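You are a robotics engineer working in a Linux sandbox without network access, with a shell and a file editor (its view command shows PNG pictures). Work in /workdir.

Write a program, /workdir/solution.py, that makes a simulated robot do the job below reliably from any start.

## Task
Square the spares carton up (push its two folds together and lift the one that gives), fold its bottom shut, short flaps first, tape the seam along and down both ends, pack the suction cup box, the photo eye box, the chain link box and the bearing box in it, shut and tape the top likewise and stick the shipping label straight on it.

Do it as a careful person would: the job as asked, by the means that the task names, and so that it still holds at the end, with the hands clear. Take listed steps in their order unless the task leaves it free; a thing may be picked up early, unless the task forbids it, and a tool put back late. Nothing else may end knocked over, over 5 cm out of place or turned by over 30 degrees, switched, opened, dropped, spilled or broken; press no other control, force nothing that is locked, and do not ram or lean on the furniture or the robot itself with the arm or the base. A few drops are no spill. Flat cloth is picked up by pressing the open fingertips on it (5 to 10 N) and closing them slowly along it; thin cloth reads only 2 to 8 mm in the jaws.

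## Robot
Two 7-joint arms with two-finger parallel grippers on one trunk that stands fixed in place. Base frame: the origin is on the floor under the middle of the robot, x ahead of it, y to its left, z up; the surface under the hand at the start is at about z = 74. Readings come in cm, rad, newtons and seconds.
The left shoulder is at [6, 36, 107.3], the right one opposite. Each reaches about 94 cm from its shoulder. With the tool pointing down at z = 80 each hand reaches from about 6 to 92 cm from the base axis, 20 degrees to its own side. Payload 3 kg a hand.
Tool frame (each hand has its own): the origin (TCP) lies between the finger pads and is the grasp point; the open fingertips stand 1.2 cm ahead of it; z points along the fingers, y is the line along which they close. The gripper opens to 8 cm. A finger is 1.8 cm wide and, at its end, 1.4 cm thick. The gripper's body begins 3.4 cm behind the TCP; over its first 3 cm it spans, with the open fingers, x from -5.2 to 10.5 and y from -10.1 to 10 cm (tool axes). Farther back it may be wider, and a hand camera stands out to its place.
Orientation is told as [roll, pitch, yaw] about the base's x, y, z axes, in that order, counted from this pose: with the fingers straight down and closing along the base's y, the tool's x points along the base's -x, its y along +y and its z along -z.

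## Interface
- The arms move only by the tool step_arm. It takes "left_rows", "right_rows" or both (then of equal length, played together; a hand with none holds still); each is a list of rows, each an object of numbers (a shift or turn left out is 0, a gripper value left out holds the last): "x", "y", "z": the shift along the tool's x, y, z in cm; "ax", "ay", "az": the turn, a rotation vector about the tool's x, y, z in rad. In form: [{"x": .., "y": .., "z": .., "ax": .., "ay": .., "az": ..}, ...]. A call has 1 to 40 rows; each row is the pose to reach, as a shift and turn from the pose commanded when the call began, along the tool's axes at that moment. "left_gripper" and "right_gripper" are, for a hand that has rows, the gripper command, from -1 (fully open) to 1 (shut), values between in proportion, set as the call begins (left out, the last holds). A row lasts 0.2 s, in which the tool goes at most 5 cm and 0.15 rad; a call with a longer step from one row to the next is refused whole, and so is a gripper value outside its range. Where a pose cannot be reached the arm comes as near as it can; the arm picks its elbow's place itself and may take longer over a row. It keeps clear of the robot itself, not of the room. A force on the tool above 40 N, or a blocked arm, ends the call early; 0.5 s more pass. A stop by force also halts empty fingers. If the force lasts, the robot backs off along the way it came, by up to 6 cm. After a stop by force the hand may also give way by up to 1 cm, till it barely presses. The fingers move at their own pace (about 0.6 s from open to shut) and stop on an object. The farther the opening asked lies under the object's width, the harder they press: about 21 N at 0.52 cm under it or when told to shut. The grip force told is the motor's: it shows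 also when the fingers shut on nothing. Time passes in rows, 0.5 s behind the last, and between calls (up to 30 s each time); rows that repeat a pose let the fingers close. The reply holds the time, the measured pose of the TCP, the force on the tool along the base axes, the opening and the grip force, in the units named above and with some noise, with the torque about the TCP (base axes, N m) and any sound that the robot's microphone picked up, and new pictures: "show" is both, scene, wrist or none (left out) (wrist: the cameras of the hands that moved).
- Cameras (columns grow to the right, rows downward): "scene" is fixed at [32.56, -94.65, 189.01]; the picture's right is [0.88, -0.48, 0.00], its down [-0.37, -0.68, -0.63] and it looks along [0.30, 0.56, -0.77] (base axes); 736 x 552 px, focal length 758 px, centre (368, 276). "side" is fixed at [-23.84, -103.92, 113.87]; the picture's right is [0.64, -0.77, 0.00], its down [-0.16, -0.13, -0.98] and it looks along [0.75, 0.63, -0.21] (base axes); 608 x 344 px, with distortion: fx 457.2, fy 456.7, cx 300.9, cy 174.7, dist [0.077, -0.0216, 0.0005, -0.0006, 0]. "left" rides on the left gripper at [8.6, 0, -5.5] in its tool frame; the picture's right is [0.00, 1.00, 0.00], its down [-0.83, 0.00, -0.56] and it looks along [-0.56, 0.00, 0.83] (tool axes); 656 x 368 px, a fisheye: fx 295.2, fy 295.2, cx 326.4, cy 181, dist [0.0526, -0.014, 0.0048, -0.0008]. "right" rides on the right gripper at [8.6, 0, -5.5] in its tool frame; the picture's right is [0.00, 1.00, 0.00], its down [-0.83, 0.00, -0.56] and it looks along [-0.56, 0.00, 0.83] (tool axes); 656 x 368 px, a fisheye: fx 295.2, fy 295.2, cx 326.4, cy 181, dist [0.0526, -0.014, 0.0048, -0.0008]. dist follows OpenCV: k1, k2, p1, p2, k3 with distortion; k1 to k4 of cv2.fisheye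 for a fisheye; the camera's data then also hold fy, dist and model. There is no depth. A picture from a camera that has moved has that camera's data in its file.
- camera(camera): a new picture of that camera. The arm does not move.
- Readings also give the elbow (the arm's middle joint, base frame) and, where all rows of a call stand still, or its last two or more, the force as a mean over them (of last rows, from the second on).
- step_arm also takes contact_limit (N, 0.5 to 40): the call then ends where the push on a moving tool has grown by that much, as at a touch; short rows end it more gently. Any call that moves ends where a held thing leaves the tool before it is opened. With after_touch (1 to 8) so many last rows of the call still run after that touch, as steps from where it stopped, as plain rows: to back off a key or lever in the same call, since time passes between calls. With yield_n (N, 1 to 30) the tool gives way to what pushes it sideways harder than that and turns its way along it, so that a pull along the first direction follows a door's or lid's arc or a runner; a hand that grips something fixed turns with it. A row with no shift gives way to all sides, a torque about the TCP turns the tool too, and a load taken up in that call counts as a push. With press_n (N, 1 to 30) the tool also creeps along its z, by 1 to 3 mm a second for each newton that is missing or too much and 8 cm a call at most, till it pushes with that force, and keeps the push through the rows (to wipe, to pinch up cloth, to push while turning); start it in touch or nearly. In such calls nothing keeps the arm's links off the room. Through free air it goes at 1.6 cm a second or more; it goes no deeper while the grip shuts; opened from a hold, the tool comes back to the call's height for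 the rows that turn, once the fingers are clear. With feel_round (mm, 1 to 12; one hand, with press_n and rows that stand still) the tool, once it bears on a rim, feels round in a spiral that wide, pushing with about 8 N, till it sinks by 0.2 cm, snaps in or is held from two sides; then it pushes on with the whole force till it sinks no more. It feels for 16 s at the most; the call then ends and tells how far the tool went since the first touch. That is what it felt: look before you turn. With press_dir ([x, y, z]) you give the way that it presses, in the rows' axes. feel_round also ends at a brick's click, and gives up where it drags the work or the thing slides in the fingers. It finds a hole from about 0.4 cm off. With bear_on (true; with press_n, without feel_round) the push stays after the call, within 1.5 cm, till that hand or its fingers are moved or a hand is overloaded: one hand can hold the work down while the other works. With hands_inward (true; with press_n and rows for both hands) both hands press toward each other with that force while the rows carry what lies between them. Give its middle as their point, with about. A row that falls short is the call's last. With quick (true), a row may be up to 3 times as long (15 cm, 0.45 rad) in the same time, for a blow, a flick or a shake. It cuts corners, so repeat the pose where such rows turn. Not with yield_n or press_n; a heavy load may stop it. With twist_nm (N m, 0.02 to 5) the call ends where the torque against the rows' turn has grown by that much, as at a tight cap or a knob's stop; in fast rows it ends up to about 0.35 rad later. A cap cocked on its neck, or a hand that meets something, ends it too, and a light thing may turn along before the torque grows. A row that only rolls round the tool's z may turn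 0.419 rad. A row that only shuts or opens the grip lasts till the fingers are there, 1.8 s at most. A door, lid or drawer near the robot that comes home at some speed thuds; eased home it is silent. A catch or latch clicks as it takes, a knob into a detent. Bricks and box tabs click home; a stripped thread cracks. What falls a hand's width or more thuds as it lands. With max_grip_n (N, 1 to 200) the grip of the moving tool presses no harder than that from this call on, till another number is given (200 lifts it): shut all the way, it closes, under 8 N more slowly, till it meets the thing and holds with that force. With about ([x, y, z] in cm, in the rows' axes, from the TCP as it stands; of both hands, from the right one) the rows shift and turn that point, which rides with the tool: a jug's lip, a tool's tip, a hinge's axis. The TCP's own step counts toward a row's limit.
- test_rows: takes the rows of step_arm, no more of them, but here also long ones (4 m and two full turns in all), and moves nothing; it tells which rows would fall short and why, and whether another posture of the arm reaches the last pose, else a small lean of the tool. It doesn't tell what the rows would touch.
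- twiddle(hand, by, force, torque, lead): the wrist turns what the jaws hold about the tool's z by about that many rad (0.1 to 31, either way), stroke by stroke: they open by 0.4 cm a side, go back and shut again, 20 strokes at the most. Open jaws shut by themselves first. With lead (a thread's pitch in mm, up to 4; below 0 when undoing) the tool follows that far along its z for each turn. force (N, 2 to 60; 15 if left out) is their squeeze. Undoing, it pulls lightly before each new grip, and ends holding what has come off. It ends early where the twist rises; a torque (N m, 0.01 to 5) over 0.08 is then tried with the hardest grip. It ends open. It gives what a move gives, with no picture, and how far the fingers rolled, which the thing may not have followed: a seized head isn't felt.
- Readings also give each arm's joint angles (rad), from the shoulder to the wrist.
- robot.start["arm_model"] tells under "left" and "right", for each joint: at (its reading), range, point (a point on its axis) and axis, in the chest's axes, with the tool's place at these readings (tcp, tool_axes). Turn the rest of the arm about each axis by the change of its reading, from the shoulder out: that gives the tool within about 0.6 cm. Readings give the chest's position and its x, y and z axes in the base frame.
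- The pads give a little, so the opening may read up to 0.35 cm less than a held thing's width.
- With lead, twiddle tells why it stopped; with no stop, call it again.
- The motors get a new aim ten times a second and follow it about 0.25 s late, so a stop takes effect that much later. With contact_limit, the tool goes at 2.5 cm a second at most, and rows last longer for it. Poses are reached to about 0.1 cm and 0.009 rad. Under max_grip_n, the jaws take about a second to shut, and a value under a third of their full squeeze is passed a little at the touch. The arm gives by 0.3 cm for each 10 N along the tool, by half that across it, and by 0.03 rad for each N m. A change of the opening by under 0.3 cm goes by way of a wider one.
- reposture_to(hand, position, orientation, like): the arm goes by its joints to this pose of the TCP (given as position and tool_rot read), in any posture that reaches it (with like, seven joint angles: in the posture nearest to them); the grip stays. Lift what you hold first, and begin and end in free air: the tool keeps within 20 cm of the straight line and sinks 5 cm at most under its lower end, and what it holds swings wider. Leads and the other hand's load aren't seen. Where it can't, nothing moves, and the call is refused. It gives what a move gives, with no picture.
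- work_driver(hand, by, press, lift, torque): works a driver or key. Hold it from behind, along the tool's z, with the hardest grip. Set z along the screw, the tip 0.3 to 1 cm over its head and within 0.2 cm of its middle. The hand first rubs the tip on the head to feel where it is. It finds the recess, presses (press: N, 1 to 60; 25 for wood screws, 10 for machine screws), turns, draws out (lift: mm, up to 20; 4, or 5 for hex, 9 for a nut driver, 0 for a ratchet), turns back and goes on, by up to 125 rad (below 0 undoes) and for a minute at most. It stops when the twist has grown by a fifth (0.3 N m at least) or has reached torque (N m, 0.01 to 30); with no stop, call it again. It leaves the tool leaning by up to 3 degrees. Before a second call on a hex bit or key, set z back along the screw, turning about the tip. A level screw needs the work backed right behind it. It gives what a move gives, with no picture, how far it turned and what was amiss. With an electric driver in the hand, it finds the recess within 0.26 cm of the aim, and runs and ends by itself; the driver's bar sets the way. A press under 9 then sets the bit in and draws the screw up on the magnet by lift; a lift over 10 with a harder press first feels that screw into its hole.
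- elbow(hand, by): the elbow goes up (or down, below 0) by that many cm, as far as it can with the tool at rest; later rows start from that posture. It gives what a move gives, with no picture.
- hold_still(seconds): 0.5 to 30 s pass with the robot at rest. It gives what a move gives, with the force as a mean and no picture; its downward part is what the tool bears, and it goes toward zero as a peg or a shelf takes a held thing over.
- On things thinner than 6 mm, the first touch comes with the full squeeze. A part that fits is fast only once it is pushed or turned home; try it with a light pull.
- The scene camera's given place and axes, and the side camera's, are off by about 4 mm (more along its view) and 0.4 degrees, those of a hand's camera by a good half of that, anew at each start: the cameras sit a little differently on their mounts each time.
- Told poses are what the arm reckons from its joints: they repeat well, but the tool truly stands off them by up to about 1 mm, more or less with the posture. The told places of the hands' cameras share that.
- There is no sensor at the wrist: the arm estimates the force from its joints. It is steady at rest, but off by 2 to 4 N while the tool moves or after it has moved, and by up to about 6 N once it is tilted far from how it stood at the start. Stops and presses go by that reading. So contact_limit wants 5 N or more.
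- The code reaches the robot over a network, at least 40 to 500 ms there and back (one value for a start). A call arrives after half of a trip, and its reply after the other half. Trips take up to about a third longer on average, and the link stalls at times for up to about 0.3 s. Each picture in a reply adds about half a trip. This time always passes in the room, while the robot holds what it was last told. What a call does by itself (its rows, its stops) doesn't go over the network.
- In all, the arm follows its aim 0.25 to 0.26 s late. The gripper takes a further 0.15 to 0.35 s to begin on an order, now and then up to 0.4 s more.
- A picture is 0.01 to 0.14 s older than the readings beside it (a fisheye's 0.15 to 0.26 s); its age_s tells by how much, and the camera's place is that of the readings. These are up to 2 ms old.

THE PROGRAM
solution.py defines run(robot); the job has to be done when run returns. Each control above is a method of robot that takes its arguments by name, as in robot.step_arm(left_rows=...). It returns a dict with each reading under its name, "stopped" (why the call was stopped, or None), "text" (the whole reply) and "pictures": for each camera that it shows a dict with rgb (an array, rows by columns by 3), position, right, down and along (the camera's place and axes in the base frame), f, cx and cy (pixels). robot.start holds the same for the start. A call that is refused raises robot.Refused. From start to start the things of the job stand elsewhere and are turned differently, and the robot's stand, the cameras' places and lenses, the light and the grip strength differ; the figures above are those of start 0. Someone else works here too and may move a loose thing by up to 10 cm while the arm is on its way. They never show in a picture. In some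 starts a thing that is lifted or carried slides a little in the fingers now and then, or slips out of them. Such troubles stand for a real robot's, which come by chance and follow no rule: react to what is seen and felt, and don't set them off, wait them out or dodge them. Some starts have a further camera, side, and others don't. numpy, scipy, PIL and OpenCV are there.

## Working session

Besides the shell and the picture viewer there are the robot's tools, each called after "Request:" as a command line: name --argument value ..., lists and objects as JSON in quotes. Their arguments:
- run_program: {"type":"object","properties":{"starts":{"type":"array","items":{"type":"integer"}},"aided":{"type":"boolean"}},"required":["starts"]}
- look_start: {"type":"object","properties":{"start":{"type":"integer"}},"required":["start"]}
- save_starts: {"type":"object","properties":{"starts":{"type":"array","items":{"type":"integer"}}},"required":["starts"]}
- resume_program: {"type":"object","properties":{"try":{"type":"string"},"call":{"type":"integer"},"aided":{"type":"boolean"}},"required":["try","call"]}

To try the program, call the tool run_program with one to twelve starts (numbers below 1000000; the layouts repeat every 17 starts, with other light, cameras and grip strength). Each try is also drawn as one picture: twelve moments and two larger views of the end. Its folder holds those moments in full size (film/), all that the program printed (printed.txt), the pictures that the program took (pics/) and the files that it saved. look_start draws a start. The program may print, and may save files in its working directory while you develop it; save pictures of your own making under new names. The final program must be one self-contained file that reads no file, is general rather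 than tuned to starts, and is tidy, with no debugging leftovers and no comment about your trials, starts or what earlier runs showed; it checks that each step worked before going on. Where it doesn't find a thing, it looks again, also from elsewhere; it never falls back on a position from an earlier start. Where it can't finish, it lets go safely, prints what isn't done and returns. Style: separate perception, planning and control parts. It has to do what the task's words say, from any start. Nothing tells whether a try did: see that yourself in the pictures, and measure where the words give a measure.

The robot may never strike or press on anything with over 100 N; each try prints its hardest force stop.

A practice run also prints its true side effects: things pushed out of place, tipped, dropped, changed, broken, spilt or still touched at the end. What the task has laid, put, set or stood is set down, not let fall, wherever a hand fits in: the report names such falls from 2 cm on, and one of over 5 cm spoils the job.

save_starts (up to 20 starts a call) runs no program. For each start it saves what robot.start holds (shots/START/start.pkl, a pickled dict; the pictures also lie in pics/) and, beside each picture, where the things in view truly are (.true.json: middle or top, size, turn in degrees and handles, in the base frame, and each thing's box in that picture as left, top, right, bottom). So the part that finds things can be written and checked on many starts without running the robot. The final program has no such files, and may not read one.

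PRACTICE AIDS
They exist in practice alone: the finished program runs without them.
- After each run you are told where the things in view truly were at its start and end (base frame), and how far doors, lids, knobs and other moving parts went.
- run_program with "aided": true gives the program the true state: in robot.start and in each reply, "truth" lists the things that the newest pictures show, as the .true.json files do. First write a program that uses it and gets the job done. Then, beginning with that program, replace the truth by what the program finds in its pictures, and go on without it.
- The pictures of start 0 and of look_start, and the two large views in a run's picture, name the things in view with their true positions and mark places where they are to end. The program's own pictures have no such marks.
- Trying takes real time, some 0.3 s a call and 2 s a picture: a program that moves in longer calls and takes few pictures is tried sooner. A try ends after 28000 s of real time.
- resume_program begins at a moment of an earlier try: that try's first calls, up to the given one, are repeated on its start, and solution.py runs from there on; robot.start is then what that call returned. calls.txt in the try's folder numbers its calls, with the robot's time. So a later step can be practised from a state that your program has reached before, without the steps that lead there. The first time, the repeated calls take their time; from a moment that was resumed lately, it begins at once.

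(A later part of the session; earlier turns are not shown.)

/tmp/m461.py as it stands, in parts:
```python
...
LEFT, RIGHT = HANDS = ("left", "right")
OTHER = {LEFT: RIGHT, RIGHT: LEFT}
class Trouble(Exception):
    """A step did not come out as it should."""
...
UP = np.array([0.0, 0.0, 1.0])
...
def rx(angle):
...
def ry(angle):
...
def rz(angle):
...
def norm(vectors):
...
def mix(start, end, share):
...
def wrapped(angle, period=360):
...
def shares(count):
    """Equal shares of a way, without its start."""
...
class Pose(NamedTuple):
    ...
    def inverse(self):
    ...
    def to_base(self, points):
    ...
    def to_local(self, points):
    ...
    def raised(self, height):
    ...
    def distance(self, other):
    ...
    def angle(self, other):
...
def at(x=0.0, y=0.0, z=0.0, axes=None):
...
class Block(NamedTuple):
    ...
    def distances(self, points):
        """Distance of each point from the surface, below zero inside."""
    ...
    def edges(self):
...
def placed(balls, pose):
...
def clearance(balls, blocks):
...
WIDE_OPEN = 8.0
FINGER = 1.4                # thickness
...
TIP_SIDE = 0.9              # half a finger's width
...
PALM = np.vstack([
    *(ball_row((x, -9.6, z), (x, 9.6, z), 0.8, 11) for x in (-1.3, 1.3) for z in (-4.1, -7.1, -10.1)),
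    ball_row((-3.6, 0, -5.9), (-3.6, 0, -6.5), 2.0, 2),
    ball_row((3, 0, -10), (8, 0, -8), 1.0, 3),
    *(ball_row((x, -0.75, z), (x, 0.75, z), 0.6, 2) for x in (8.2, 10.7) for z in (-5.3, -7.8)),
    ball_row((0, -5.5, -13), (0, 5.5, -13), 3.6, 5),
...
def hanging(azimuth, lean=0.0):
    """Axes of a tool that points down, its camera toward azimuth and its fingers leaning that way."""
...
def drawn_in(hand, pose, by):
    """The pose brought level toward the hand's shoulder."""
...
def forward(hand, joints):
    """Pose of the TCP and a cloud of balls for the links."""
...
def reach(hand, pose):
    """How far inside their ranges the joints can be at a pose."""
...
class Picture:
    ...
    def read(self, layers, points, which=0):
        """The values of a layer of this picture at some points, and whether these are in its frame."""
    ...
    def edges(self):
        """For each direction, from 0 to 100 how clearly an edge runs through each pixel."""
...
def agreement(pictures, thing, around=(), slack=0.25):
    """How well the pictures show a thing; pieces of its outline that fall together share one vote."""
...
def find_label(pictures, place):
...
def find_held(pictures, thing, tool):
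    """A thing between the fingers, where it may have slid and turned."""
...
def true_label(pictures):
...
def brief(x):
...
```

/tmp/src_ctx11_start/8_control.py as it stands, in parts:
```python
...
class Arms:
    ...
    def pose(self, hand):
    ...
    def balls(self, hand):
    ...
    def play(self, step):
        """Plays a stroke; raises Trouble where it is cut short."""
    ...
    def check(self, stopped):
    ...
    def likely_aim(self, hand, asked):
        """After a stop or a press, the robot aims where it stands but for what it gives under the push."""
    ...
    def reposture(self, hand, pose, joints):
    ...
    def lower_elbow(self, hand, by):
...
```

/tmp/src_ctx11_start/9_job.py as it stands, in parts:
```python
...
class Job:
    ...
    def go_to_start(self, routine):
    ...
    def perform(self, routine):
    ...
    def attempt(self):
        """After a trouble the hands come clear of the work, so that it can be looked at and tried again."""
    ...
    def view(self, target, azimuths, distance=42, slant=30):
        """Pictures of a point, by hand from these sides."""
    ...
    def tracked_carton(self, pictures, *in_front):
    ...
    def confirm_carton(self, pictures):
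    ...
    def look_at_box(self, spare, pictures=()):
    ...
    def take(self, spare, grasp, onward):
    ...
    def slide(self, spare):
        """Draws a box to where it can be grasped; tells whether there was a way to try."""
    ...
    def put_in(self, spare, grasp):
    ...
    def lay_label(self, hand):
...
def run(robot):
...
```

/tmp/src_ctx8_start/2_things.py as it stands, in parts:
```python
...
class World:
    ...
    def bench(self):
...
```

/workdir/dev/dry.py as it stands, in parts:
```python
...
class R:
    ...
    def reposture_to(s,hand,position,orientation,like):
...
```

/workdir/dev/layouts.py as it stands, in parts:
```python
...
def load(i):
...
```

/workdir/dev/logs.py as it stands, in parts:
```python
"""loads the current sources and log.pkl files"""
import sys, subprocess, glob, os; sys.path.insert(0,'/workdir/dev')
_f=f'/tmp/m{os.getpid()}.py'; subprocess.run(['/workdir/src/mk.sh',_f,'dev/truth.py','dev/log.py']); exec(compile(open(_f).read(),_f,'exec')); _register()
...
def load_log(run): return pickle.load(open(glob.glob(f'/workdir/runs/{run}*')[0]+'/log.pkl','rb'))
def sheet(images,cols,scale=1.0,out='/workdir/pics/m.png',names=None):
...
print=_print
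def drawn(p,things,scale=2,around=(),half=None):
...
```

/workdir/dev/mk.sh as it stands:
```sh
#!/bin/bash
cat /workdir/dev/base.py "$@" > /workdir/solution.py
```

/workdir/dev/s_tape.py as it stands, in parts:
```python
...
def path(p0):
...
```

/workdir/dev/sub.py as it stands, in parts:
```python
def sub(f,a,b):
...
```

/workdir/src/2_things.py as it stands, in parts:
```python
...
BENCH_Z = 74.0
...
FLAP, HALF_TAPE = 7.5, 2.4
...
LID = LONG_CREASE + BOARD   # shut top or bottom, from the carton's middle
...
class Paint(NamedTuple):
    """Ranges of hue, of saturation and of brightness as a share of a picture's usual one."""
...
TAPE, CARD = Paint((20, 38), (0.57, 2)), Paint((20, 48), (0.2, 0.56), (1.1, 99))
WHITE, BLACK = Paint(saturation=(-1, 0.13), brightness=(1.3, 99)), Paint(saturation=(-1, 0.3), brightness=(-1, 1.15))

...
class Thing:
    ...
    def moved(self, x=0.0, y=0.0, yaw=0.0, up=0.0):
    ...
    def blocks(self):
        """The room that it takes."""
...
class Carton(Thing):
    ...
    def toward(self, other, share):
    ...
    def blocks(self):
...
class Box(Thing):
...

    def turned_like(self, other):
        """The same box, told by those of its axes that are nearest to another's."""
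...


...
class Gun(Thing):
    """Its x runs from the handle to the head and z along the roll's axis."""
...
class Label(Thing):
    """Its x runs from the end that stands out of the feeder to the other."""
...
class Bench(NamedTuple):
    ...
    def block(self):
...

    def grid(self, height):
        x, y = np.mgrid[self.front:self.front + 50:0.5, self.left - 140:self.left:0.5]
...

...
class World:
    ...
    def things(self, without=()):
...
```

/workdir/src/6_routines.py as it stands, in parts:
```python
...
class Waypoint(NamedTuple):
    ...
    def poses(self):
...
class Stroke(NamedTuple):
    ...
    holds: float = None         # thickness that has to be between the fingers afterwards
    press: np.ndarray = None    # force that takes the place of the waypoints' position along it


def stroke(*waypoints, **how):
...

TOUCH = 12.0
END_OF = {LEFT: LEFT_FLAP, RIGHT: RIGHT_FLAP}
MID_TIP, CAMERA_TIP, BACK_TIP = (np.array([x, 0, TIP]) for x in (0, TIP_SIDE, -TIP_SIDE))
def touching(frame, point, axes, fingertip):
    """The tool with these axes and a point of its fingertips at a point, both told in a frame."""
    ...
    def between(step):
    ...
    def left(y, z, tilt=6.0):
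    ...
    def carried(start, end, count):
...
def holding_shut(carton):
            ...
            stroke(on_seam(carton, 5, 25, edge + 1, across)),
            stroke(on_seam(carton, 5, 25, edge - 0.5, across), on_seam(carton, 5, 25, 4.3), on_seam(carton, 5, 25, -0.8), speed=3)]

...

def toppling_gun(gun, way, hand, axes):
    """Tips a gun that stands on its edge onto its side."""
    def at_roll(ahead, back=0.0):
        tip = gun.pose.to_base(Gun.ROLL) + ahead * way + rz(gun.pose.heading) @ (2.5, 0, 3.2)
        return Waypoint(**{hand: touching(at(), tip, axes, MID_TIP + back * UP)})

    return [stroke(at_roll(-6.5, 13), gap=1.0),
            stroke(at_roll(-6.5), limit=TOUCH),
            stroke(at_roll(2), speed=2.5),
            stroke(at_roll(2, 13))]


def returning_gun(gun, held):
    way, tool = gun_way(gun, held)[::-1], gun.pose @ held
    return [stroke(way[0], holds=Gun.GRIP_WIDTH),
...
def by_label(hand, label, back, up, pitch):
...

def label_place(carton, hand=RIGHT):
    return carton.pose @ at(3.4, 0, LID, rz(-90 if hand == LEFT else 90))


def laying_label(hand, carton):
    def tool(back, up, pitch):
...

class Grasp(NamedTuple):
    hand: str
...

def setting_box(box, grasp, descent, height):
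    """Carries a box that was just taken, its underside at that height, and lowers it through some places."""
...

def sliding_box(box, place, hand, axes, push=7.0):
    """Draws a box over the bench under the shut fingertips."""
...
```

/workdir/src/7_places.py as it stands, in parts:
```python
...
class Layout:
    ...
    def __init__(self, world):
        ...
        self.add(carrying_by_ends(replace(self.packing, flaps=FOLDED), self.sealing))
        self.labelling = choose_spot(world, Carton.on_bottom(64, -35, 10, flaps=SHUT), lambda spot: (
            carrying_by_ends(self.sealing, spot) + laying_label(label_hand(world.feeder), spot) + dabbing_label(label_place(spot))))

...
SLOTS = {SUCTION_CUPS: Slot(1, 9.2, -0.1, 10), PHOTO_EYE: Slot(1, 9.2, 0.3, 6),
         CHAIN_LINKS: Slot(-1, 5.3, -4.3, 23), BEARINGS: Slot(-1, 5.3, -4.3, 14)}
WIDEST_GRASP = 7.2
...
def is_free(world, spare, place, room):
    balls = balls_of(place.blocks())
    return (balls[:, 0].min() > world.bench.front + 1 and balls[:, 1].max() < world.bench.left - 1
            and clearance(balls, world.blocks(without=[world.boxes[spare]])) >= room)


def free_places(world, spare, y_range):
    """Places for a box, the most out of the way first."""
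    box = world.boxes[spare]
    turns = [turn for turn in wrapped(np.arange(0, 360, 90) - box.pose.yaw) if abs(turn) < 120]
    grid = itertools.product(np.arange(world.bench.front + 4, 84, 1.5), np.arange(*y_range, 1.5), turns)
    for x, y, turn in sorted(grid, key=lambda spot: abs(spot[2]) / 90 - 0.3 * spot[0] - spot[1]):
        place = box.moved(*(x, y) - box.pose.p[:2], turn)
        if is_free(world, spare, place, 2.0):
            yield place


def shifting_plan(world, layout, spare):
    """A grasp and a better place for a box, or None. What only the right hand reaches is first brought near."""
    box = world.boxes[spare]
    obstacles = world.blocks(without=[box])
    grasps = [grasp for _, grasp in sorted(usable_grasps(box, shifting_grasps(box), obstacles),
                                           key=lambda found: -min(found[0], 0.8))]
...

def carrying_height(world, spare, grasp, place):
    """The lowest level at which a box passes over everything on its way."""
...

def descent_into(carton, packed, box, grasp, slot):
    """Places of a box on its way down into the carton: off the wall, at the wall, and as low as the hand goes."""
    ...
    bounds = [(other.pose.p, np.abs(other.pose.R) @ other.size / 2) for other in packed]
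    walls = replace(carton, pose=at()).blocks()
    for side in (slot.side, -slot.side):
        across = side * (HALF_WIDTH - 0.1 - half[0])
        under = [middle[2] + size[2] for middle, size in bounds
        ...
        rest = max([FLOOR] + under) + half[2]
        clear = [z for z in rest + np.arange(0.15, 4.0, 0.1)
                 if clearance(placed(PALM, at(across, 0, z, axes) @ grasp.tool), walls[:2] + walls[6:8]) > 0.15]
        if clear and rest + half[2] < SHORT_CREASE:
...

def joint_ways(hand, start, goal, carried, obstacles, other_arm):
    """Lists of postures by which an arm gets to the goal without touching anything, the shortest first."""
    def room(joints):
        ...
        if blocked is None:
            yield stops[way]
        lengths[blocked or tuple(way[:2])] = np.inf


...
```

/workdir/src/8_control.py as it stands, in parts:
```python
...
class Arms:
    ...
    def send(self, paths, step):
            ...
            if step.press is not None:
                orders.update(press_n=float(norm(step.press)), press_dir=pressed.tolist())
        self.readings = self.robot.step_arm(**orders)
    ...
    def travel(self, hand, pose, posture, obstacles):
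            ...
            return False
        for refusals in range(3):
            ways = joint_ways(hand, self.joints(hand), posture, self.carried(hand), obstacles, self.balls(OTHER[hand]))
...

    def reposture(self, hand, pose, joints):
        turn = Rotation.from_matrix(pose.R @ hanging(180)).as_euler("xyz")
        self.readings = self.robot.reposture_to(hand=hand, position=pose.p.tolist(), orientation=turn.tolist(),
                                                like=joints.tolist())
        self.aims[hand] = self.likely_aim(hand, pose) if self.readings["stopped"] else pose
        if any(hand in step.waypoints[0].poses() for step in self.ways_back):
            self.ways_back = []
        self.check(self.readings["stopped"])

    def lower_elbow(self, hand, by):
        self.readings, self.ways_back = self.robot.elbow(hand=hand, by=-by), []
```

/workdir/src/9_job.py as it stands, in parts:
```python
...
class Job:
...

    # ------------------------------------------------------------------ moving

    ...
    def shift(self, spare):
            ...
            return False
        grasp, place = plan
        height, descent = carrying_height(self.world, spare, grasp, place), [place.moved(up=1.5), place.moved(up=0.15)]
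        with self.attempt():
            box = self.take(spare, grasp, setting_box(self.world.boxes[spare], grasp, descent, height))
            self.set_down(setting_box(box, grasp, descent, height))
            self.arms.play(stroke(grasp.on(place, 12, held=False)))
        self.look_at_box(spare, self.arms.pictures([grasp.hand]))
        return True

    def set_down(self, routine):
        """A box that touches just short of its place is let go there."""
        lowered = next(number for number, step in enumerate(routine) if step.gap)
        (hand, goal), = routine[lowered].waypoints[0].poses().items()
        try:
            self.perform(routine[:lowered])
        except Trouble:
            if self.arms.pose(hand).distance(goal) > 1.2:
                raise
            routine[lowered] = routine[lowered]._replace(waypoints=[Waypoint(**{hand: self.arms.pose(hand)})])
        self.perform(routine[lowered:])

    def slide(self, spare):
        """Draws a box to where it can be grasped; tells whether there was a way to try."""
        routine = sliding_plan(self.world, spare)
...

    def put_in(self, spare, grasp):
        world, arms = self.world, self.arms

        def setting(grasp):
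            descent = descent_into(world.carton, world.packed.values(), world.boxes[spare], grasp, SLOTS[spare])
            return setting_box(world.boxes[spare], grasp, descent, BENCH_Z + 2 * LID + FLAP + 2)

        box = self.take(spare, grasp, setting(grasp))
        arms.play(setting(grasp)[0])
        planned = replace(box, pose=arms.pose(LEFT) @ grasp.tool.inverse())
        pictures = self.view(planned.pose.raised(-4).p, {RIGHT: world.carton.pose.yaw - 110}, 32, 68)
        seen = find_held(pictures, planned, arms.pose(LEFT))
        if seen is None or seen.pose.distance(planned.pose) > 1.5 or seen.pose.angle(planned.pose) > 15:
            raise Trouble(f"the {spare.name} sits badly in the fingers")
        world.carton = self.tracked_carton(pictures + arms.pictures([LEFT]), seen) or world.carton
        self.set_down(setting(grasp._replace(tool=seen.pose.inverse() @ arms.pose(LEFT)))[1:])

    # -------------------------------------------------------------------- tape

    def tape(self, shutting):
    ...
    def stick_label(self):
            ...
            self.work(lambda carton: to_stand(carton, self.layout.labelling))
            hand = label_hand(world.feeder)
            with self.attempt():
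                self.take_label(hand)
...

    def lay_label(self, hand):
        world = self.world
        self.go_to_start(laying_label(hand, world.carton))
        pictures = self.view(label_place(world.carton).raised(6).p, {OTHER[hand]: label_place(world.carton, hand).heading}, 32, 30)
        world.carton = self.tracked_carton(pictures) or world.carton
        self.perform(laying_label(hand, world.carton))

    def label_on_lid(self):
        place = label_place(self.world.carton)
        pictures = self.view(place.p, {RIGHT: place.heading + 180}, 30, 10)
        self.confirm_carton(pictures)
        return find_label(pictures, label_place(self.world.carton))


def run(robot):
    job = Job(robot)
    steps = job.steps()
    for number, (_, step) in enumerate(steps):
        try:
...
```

```bash
cd /workdir; cat > /tmp/e3.py <<'E'
import sys; sys.path.insert(0,'/workdir/dev')
from sub import *
f='src/2_things.py'
sub(f,"Paint(saturation=(-1, 0.13), brightness=(1.3, 99))","Paint(saturation=(-1, 0.2), brightness=(1.3, 99))")
sub(f,'''    def turned_like(self, other):''','''    def over_bench(self, pose, lift=0.0):
        """Level, at the place and the turn of a pose."""
        return replace(self, pose=at(*pose.p[:2], BENCH_Z + lift + self.size[2] / 2, rz(pose.yaw)))

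    def turned_like(self, other):''')
sub(f,'''    def grid(self, height):''','''    def to_edge(self, points):
        return np.minimum(points[..., 0] - self.front, self.left - points[..., 1])

    def grid(self, height):''')
f='src/6_routines.py'
sub(f,'''    press: np.ndarray = None    # force that takes the place of the waypoints' position along it
''','''    press: np.ndarray = None    # force that takes the place of the waypoints' position along it
    bear_on: bool = False       # whether that force stays after the stroke
''')
sub(f,'''TOUCH = 12.0
''','''def hold_down(waypoint, push):
    return stroke(waypoint, press=-push * UP, dwell=1.4, bear_on=True)


TOUCH = 12.0
''')
sub(f,'''on_seam(carton, 5, 25, 4.3), on_seam(carton, 5, 25, -0.8), speed=3)]''','''on_seam(carton, 5, 25, 4.3), on_seam(carton, 5, 25, 0), speed=3),
            hold_down(on_seam(carton, 5, 25, 0), 22)]''')
between(f,'def toppling_gun(','def returning_gun(','''def toppling_gun(gun, way, hand, axes):
    """Tips a gun that stands on its edge onto its side; the fingertips rise with it."""
    def at_roll(ahead, up, back=0.0):
        tip = gun.pose.to_base(Gun.ROLL) + ahead * way + up * UP
        return Waypoint(**{hand: touching(at(), tip, axes, MID_TIP + back * UP)})

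    touch = -Gun.HEIGHT - np.abs(way @ axes[:, :2]) @ (TIP_SIDE, FINGER + 0.5)
    return [stroke(at_roll(touch - 2.5, 2.5, 13), gap=1.0),
            stroke(at_roll(touch - 2.5, 2.5), limit=TOUCH),
            stroke(at_roll(touch, 2.5), at_roll(touch + 3, 4.6), at_roll(touch + 7, 5.2), speed=2.5),
            stroke(at_roll(touch + 7, 5.2, 13))]


''')
between(f,'def laying_label(','class Grasp(','''def on_label(hand, place, along, up=0.0, lean=-15):
    return Waypoint(**{hand: touching(place, (along, 0, up), hanging(0, lean), CAMERA_TIP)})


def dab(hand, place, along):
    return [stroke(on_label(hand, place, along, 2), on_label(hand, place, along, 0.3), gap=3.0, speed=6),
            stroke(on_label(hand, place, along), press=-9 * UP, dwell=1.4),
            stroke(on_label(hand, place, along, 2))]


LABEL_PINCH = at(-5, 0, 13, ry(45))     # where the label hangs from the fingers, as seen from its place


def laying_label(hand, place, askew=at()):
    """The other hand pins the label down while the fingers come off its glue."""
    def tool(back, up, pitch):
        return by_label(hand, place @ askew.inverse(), back, up, pitch)

    *pinning, lifting = dab(OTHER[hand], place, 3.4)
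    return [stroke(tool(5, 13, 35)._replace(**on_label(OTHER[hand], place, 9, 24, -6).poses())),
            stroke(tool(4.4, 8, 40), speed=5),
            stroke(tool(4.4, 5, 45), tool(4.4, 2.3, 47), speed=2.5),
            *pinning,
            stroke(tool(4.6, 2.6, 47), gap=1.2, dwell=0.6),
            stroke(tool(9, 2.8, 47), speed=1.5),
            stroke(tool(12, 12, 47), speed=8),
            lifting,
            stroke(on_label(OTHER[hand], place, 9, 14))]


def dabbing_label(place):
    """Presses the label on, from its middle outward."""
    over = stroke(on_label(RIGHT, place, 0, 14))
    return [over, *(step for along in (0.0, -3.8, 3.8) for step in dab(RIGHT, place, along)), over]


''')
sub(f,"def label_place(carton, hand=RIGHT):\n","def label_place(carton, hand=LEFT):\n    \"\"\"On the lid beside the seam, turned as that hand lays it.\"\"\"\n")
between(f,'def setting_box(','def sliding_box(','''def carrying_box(grasp, route):
    return [stroke(*map(grasp.on, route), holds=grasp.width)]


def setting_box(grasp, aloft, descent):
    """Lowers a box from aloft through some places."""
    place = descent[-1]
    return [stroke(grasp.on(descent[0], min(aloft.pose.p[2] - descent[0].pose.p[2], 11.5))),
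            stroke(*map(grasp.on, descent), limit=TOUCH),
            stroke(grasp.on(place, held=False), gap=min(WIDE_OPEN, grasp.width + 1.4), dwell=0.6),
            stroke(grasp.on(place, 4, held=False), speed=6),
            stroke(grasp.on(place, max(aloft.pose.p[2] - place.pose.p[2], 12), held=False))]


''')
f='src/7_places.py'
sub(f,"laying_label(label_hand(world.feeder), spot) +","laying_label(hand, label_place(spot, hand)) +")
sub(f,"        self.labelling = choose_spot","        hand = label_hand(world.feeder)\n        self.labelling = choose_spot")
sub(f,"Slot(-1, 5.3, -4.3, 23)","Slot(-1, 5.3, -4.3, 17)")
sub(f,'''    return (balls[:, 0].min() > world.bench.front + 1 and balls[:, 1].max() < world.bench.left - 1
            and clearance(balls, world.blocks(without=[world.boxes[spare]])) >= room)''','''    return world.bench.to_edge(balls).min() > 1 and clearance(balls, world.blocks(without=[world.boxes[spare]])) >= room''')
between(f,'def free_places(','def shifting_plan(','''def free_places(world, spare, y_range):
    """Places for a box, first those that are out of the way but not at the bench's edges."""
    def drawback(spot):
        x, y, turn = spot
        return abs(turn) / 90 - 0.3 * x - y + 5 * max(0, 6.5 - world.bench.to_edge(np.array(spot)))

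    box = world.boxes[spare]
    turns = [turn for turn in wrapped(np.arange(0, 360, 90) - box.pose.yaw) if abs(turn) < 120]
    grid = itertools.product(np.arange(world.bench.front + 4, 84, 1.5), np.arange(*y_range, 1.5), turns)
    for x, y, turn in sorted(grid, key=drawback):
        place = box.over_bench(at(x, y, 0, rz(box.pose.yaw + turn)))
        if is_free(world, spare, place, 2.0):
            yield place


''')
between(f,'def carrying_height(','def descent_into(','''LIFTS = (2.0, 5.5, 9.5, 2 * LID + FLAP + 2)     # of a box over the bench, over other boxes, the feeder and the open carton


def carrying_route(world, spare, grasp, place, last_lifts=LIFTS):
    """Places through which a box gets over its goal: low, and far from the bench's edges and from other things."""
    box = world.boxes[spare]
    obstacles = world.blocks(without=[box])

    def risk(option):
        via, low, high = option
        corners = np.array([[*pose.p[:2], lift] for pose, lift in
                            zip((box.pose, box.pose, via, via, place.pose, place.pose), (0, low, low, high, high, 0))])
        points = np.linspace(corners[:-1], corners[1:], 8)
        to_things = np.min([block.distances(points * (1, 1, 0) + (BENCH_Z + 1) * UP) for block in obstacles], 0)
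        harm = points[..., 2] * (1 + np.interp(world.bench.to_edge(points), (3, 13), (9, 0)) + np.interp(to_things, (2, 6), (2, 0)))
        return harm.mean(0) @ norm(np.diff(corners, axis=0))

    def route(via, low, high):
        return [box.over_bench(start.toward(end, share), lift) for start, end, lift in ((box.pose, via, low), (via, place.pose, high))
                for share in (0, *shares(max(start.distance(end) / 3, start.angle(end) / 12)))]

    grid = itertools.product(np.arange(world.bench.front + 8, 84, 3.0), np.arange(-24, world.bench.left - 5, 3.0))
    vias = [box.pose] + [at(x, y, BENCH_Z, box.pose.R) for x, y in grid]
    options = [(via, low, high) for via, low, high in itertools.product(vias, LIFTS, last_lifts) if low <= high]
    for places in itertools.starmap(route, sorted(options, key=risk)):
        way = list(map(grasp.on, places))
        if all(clearance(room_taken(waypoint), obstacles) > 1.3 and reach(grasp.hand, waypoint.poses()[grasp.hand]) > 0.2 for waypoint in way):
            return places
    return route(drawn_in(grasp.hand, box.pose, np.clip(box.pose.p[0] - 66, 0, 15)), *LIFTS[2:])


''')
sub(f,'''    walls = replace(carton, pose=at()).blocks()
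''','''    walls = replace(carton, pose=at()).blocks()
    obstacles = walls[:2] + walls[6:8] + [block for other in packed for block in other.blocks()]
''')
sub(f,'''        clear = [z for z in rest + np.arange(0.15, 4.0, 0.1)
                 if clearance(placed(PALM, at(across, 0, z, axes) @ grasp.tool), walls[:2] + walls[6:8]) > 0.15]''','''        clear = [z for z in rest + np.arange(0.15, 4.0, 0.1)
                 if clearance(placed(PALM, at(across, 0, z, axes) @ grasp.tool), obstacles) > 0.15]''')
f='src/8_control.py'
sub(f,"press_dir=pressed.tolist())","press_dir=pressed.tolist(), bear_on=step.bear_on)")
between(f,'        for refusals in range(3):','    def reposture(','''        way = joint_way(hand, self.joints(hand), posture, self.carried(hand), obstacles, self.balls(OTHER[hand]))
        if way is None:
            return False
        stops = [mix(first, second, share) for first, second in zip(way, way[1:]) for share in shares(np.abs(second - first).max() / 0.9)]
        for joints in stops[:-1]:
            self.reposture(hand, forward(hand, joints)[0], joints)
        self.reposture(hand, pose, posture)
        return True

''')
between(f,'    def reposture(','    def lower_elbow(','''    def reposture(self, hand, pose, joints):
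        """Where the robot refuses to go by its joints, the tool takes the same way in rows."""
        turn = Rotation.from_matrix(pose.R @ hanging(180)).as_euler("xyz")
        if any(hand in step.waypoints[0].poses() for step in self.ways_back):
            self.ways_back = []
        try:
            self.readings = self.robot.reposture_to(hand=hand, position=pose.p.tolist(), orientation=turn.tolist(), like=joints.tolist())
        except self.robot.Refused:
            way = [forward(hand, mix(self.joints(hand), joints, share))[0] for share in shares(6)[:-1]] + [pose]
            self.play(stroke(*(Waypoint(**{hand: passed}) for passed in way)))
        else:
            self.aims[hand] = self.likely_aim(hand, pose) if self.readings["stopped"] else pose
            self.check(self.readings["stopped"])

''')
f='src/7_places.py'
sub(f,'''def joint_ways(hand, start, goal, carried, obstacles, other_arm):
    """Lists of postures by which an arm gets to the goal without touching anything, the shortest first."""''','''def joint_way(hand, start, goal, carried, obstacles, other_arm):
    """The shortest list of postures by which an arm gets to the goal without touching anything, or None."""''')
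sub(f,'''            yield stops[way]
        lengths[blocked or tuple(way[:2])] = np.inf
''','''            return stops[way]
        lengths[blocked] = np.inf
    return None
''')
f='src/9_job.py'
between(f,'        grasp, place = plan\n','    def slide(','''        grasp, place = plan
        route = carrying_route(self.world, spare, grasp, place)
        carrying, setting = carrying_box(grasp, route), setting_box(grasp, route[-1], [place.moved(up=1.5), place.moved(up=0.15)])
        with self.attempt():
            self.take(spare, grasp, carrying + setting)
            self.perform(carrying)
            self.set_down(setting, 2.4)
        self.look_at_box(spare, self.arms.pictures([grasp.hand]))
        return True

    def set_down(self, routine, short_by):
        """A box that touches just short of its place is let go there."""
        *lowering, release, leaving, lifting = routine
        (hand, goal), = release.waypoints[0].poses().items()
        try:
            self.perform(lowering)
        except Trouble:
            if self.arms.pose(hand).distance(goal) > short_by:
                raise
            release = release._replace(waypoints=[Waypoint(**{hand: self.arms.pose(hand)})])
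        self.perform([release, leaving, lifting])

''')
between(f,'    def put_in(','    # ---------------------------------------------------','''    def put_in(self, spare, grasp):
        world, arms = self.world, self.arms

        def descent(grasp):
            return descent_into(world.carton, world.packed.values(), world.boxes[spare], grasp, SLOTS[spare])

        route = carrying_route(world, spare, grasp, descent(grasp)[0], LIFTS[-1:])
        box = self.take(spare, grasp, carrying_box(grasp, route) + setting_box(grasp, route[-1], descent(grasp)))
        self.perform(carrying_box(grasp, route))
        planned = replace(box, pose=arms.pose(LEFT) @ grasp.tool.inverse())
        pictures = self.view(planned.pose.raised(-4).p, {RIGHT: world.carton.pose.yaw - 110}, 32, 68)
        seen = find_held(pictures, planned, arms.pose(LEFT))
        if seen is None or seen.pose.distance(planned.pose) > 1.5 or seen.pose.angle(planned.pose) > 15:
            raise Trouble(f"the {spare.name} sits badly in the fingers")
        world.carton = self.tracked_carton(pictures + arms.pictures([LEFT]), seen) or world.carton
        held = grasp._replace(tool=seen.pose.inverse() @ arms.pose(LEFT))
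        self.set_down(setting_box(held, route[-1], descent(held)), 1.5)

''')
between(f,'    def lay_label(','def run(robot)','''    def lay_label(self, hand):
        world = self.world
        place = label_place(world.carton, hand)
        self.go_to_start(laying_label(hand, place))
        pictures = self.arms.pictures([OTHER[hand]])
        planned = Label(place @ LABEL_PINCH @ at(5.1))
        seen = find_held(pictures, planned, place @ LABEL_PINCH @ at(axes=rx(-90))) or planned
        world.carton = self.tracked_carton(pictures, seen) or world.carton
        self.perform(laying_label(hand, label_place(world.carton, hand), planned.pose.inverse() @ seen.pose))

    def label_on_lid(self):
        place = label_place(self.world.carton)
        pictures = self.view(place.p, {RIGHT: place.heading}, 30, 10)
        self.confirm_carton(pictures)
        return find_label(pictures, label_place(self.world.carton))


''')
E
python3 /tmp/e3.py; cat > /tmp/a4.py <<'E'
exec(open('/workdir/dev/logs.py').read())
ims=[]
for r in ('056_start39','056_start41','056_start44','056_start48','056_start49','055_start43','055_start45','055_start46','055_start47'):
    f=f'/workdir/runs/{r}/s12.pkl'
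    if not os.path.exists(f): pickle.dump([e for e in load_log(r) if e[0]==12],open(f,'wb'))
    L=pickle.load(open(f,'rb'))
    P,k=next((a[0],k) for s,n,a,k,o in L if n=='pictures' and k['gaps'][LEFT]<.5)
    place=k['aims'][LEFT]@by_label(LEFT,at(),5,13,35).left.inverse()
    pl=Label(place@LABEL_PINCH@at(5.1)); seen=find_held(P,pl,place@LABEL_PINCH@at(axes=rx(-90)))
    end=[a[0] for s,n,a,k,o in L if n=='find_label'][0]
    print(r[-2:],seen and brief(pl.pose.inverse()@seen.pose),seen and np.array(agreement(P,seen)),'true',pl.pose.to_local(true_label(P).pose.p),'end',brief(place.inverse()@true_label(end).pose), brief(find_label(end,place)))
    ims.append(drawn(P[0],[seen],2,half=130))
sheet(ims,5,1)
E
OMP_NUM_THREADS=1 python3 /tmp/a4.py
```

```text
39 (-0.3,0.2,0.0,0) [35.36  0.42  0.87] true [-0.07 -0.07 -0.04] end (-0.9,0.1,0.0,0) L(66.9,-33.2,84.5,-80)
41 (0.3,-0.3,0.0,-1) [34.81  0.41  0.87] true [-0.02 -0.1   0.01] end (-9.4,-0.2,7.3,-1) None
44 (0.2,-0.3,-0.0,0) [35.75  0.43  0.87] true [ 0.05 -0.22 -0.05] end (-0.5,-0.2,0.0,0) L(66.5,-34.1,84.5,-80)
48 (0.2,-0.0,0.0,-1) [36.2   0.43  0.88] true [ 0.02 -0.13 -0.09] end (-9.5,-0.1,7.4,0) None
49 (0.2,0.1,0.0,-0) [35.87  0.42  0.88] true [ 0.08 -0.14 -0.03] end (-0.5,0.0,0.0,0) L(66.8,-34.0,84.5,-80)
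43 (0.0,0.0,0.0,0) [35.46  0.41  0.88] true [0.13 0.04 0.03] end (-0.5,0.1,0.0,0) L(66.7,-33.9,84.5,-80)
45 (0.0,0.1,0.0,0) [35.96  0.42  0.88] true [ 0.08 -0.01 -0.02] end (-0.5,0.1,0.0,0) L(66.5,-33.8,84.5,-80)
46 (0.1,-0.2,0.0,0) [36.24  0.43  0.88] true [-0.12 -0.17  0.06] end (-0.8,-0.2,0.0,1) L(69.1,-29.9,84.5,-79)
47 (0.3,0.0,0.0,1) [35.78  0.41  0.88] true [ 0.08 -0.11 -0.02] end (-0.3,-0.1,0.0,0) L(66.6,-34.4,84.5,-80)
```

```bash
cd /workdir; wc -l src/*.py; cat src/mk.sh
```

```text
    28 src/0_head.py
   158 src/1_geometry.py
   285 src/2_things.py
   138 src/3_arm.py
   102 src/4_camera.py
   109 src/5a_fitting.py
   176 src/5b_finding.py
   482 src/6_routines.py
   467 src/7_places.py
   166 src/8_control.py
   477 src/9_job.py
  2588 total
#!/bin/bash
# mk.sh [out] [dev files appended]
cd /workdir; out=${1:-solution.py}; shift
cat src/[0-9]*.py "$@" > $out
```

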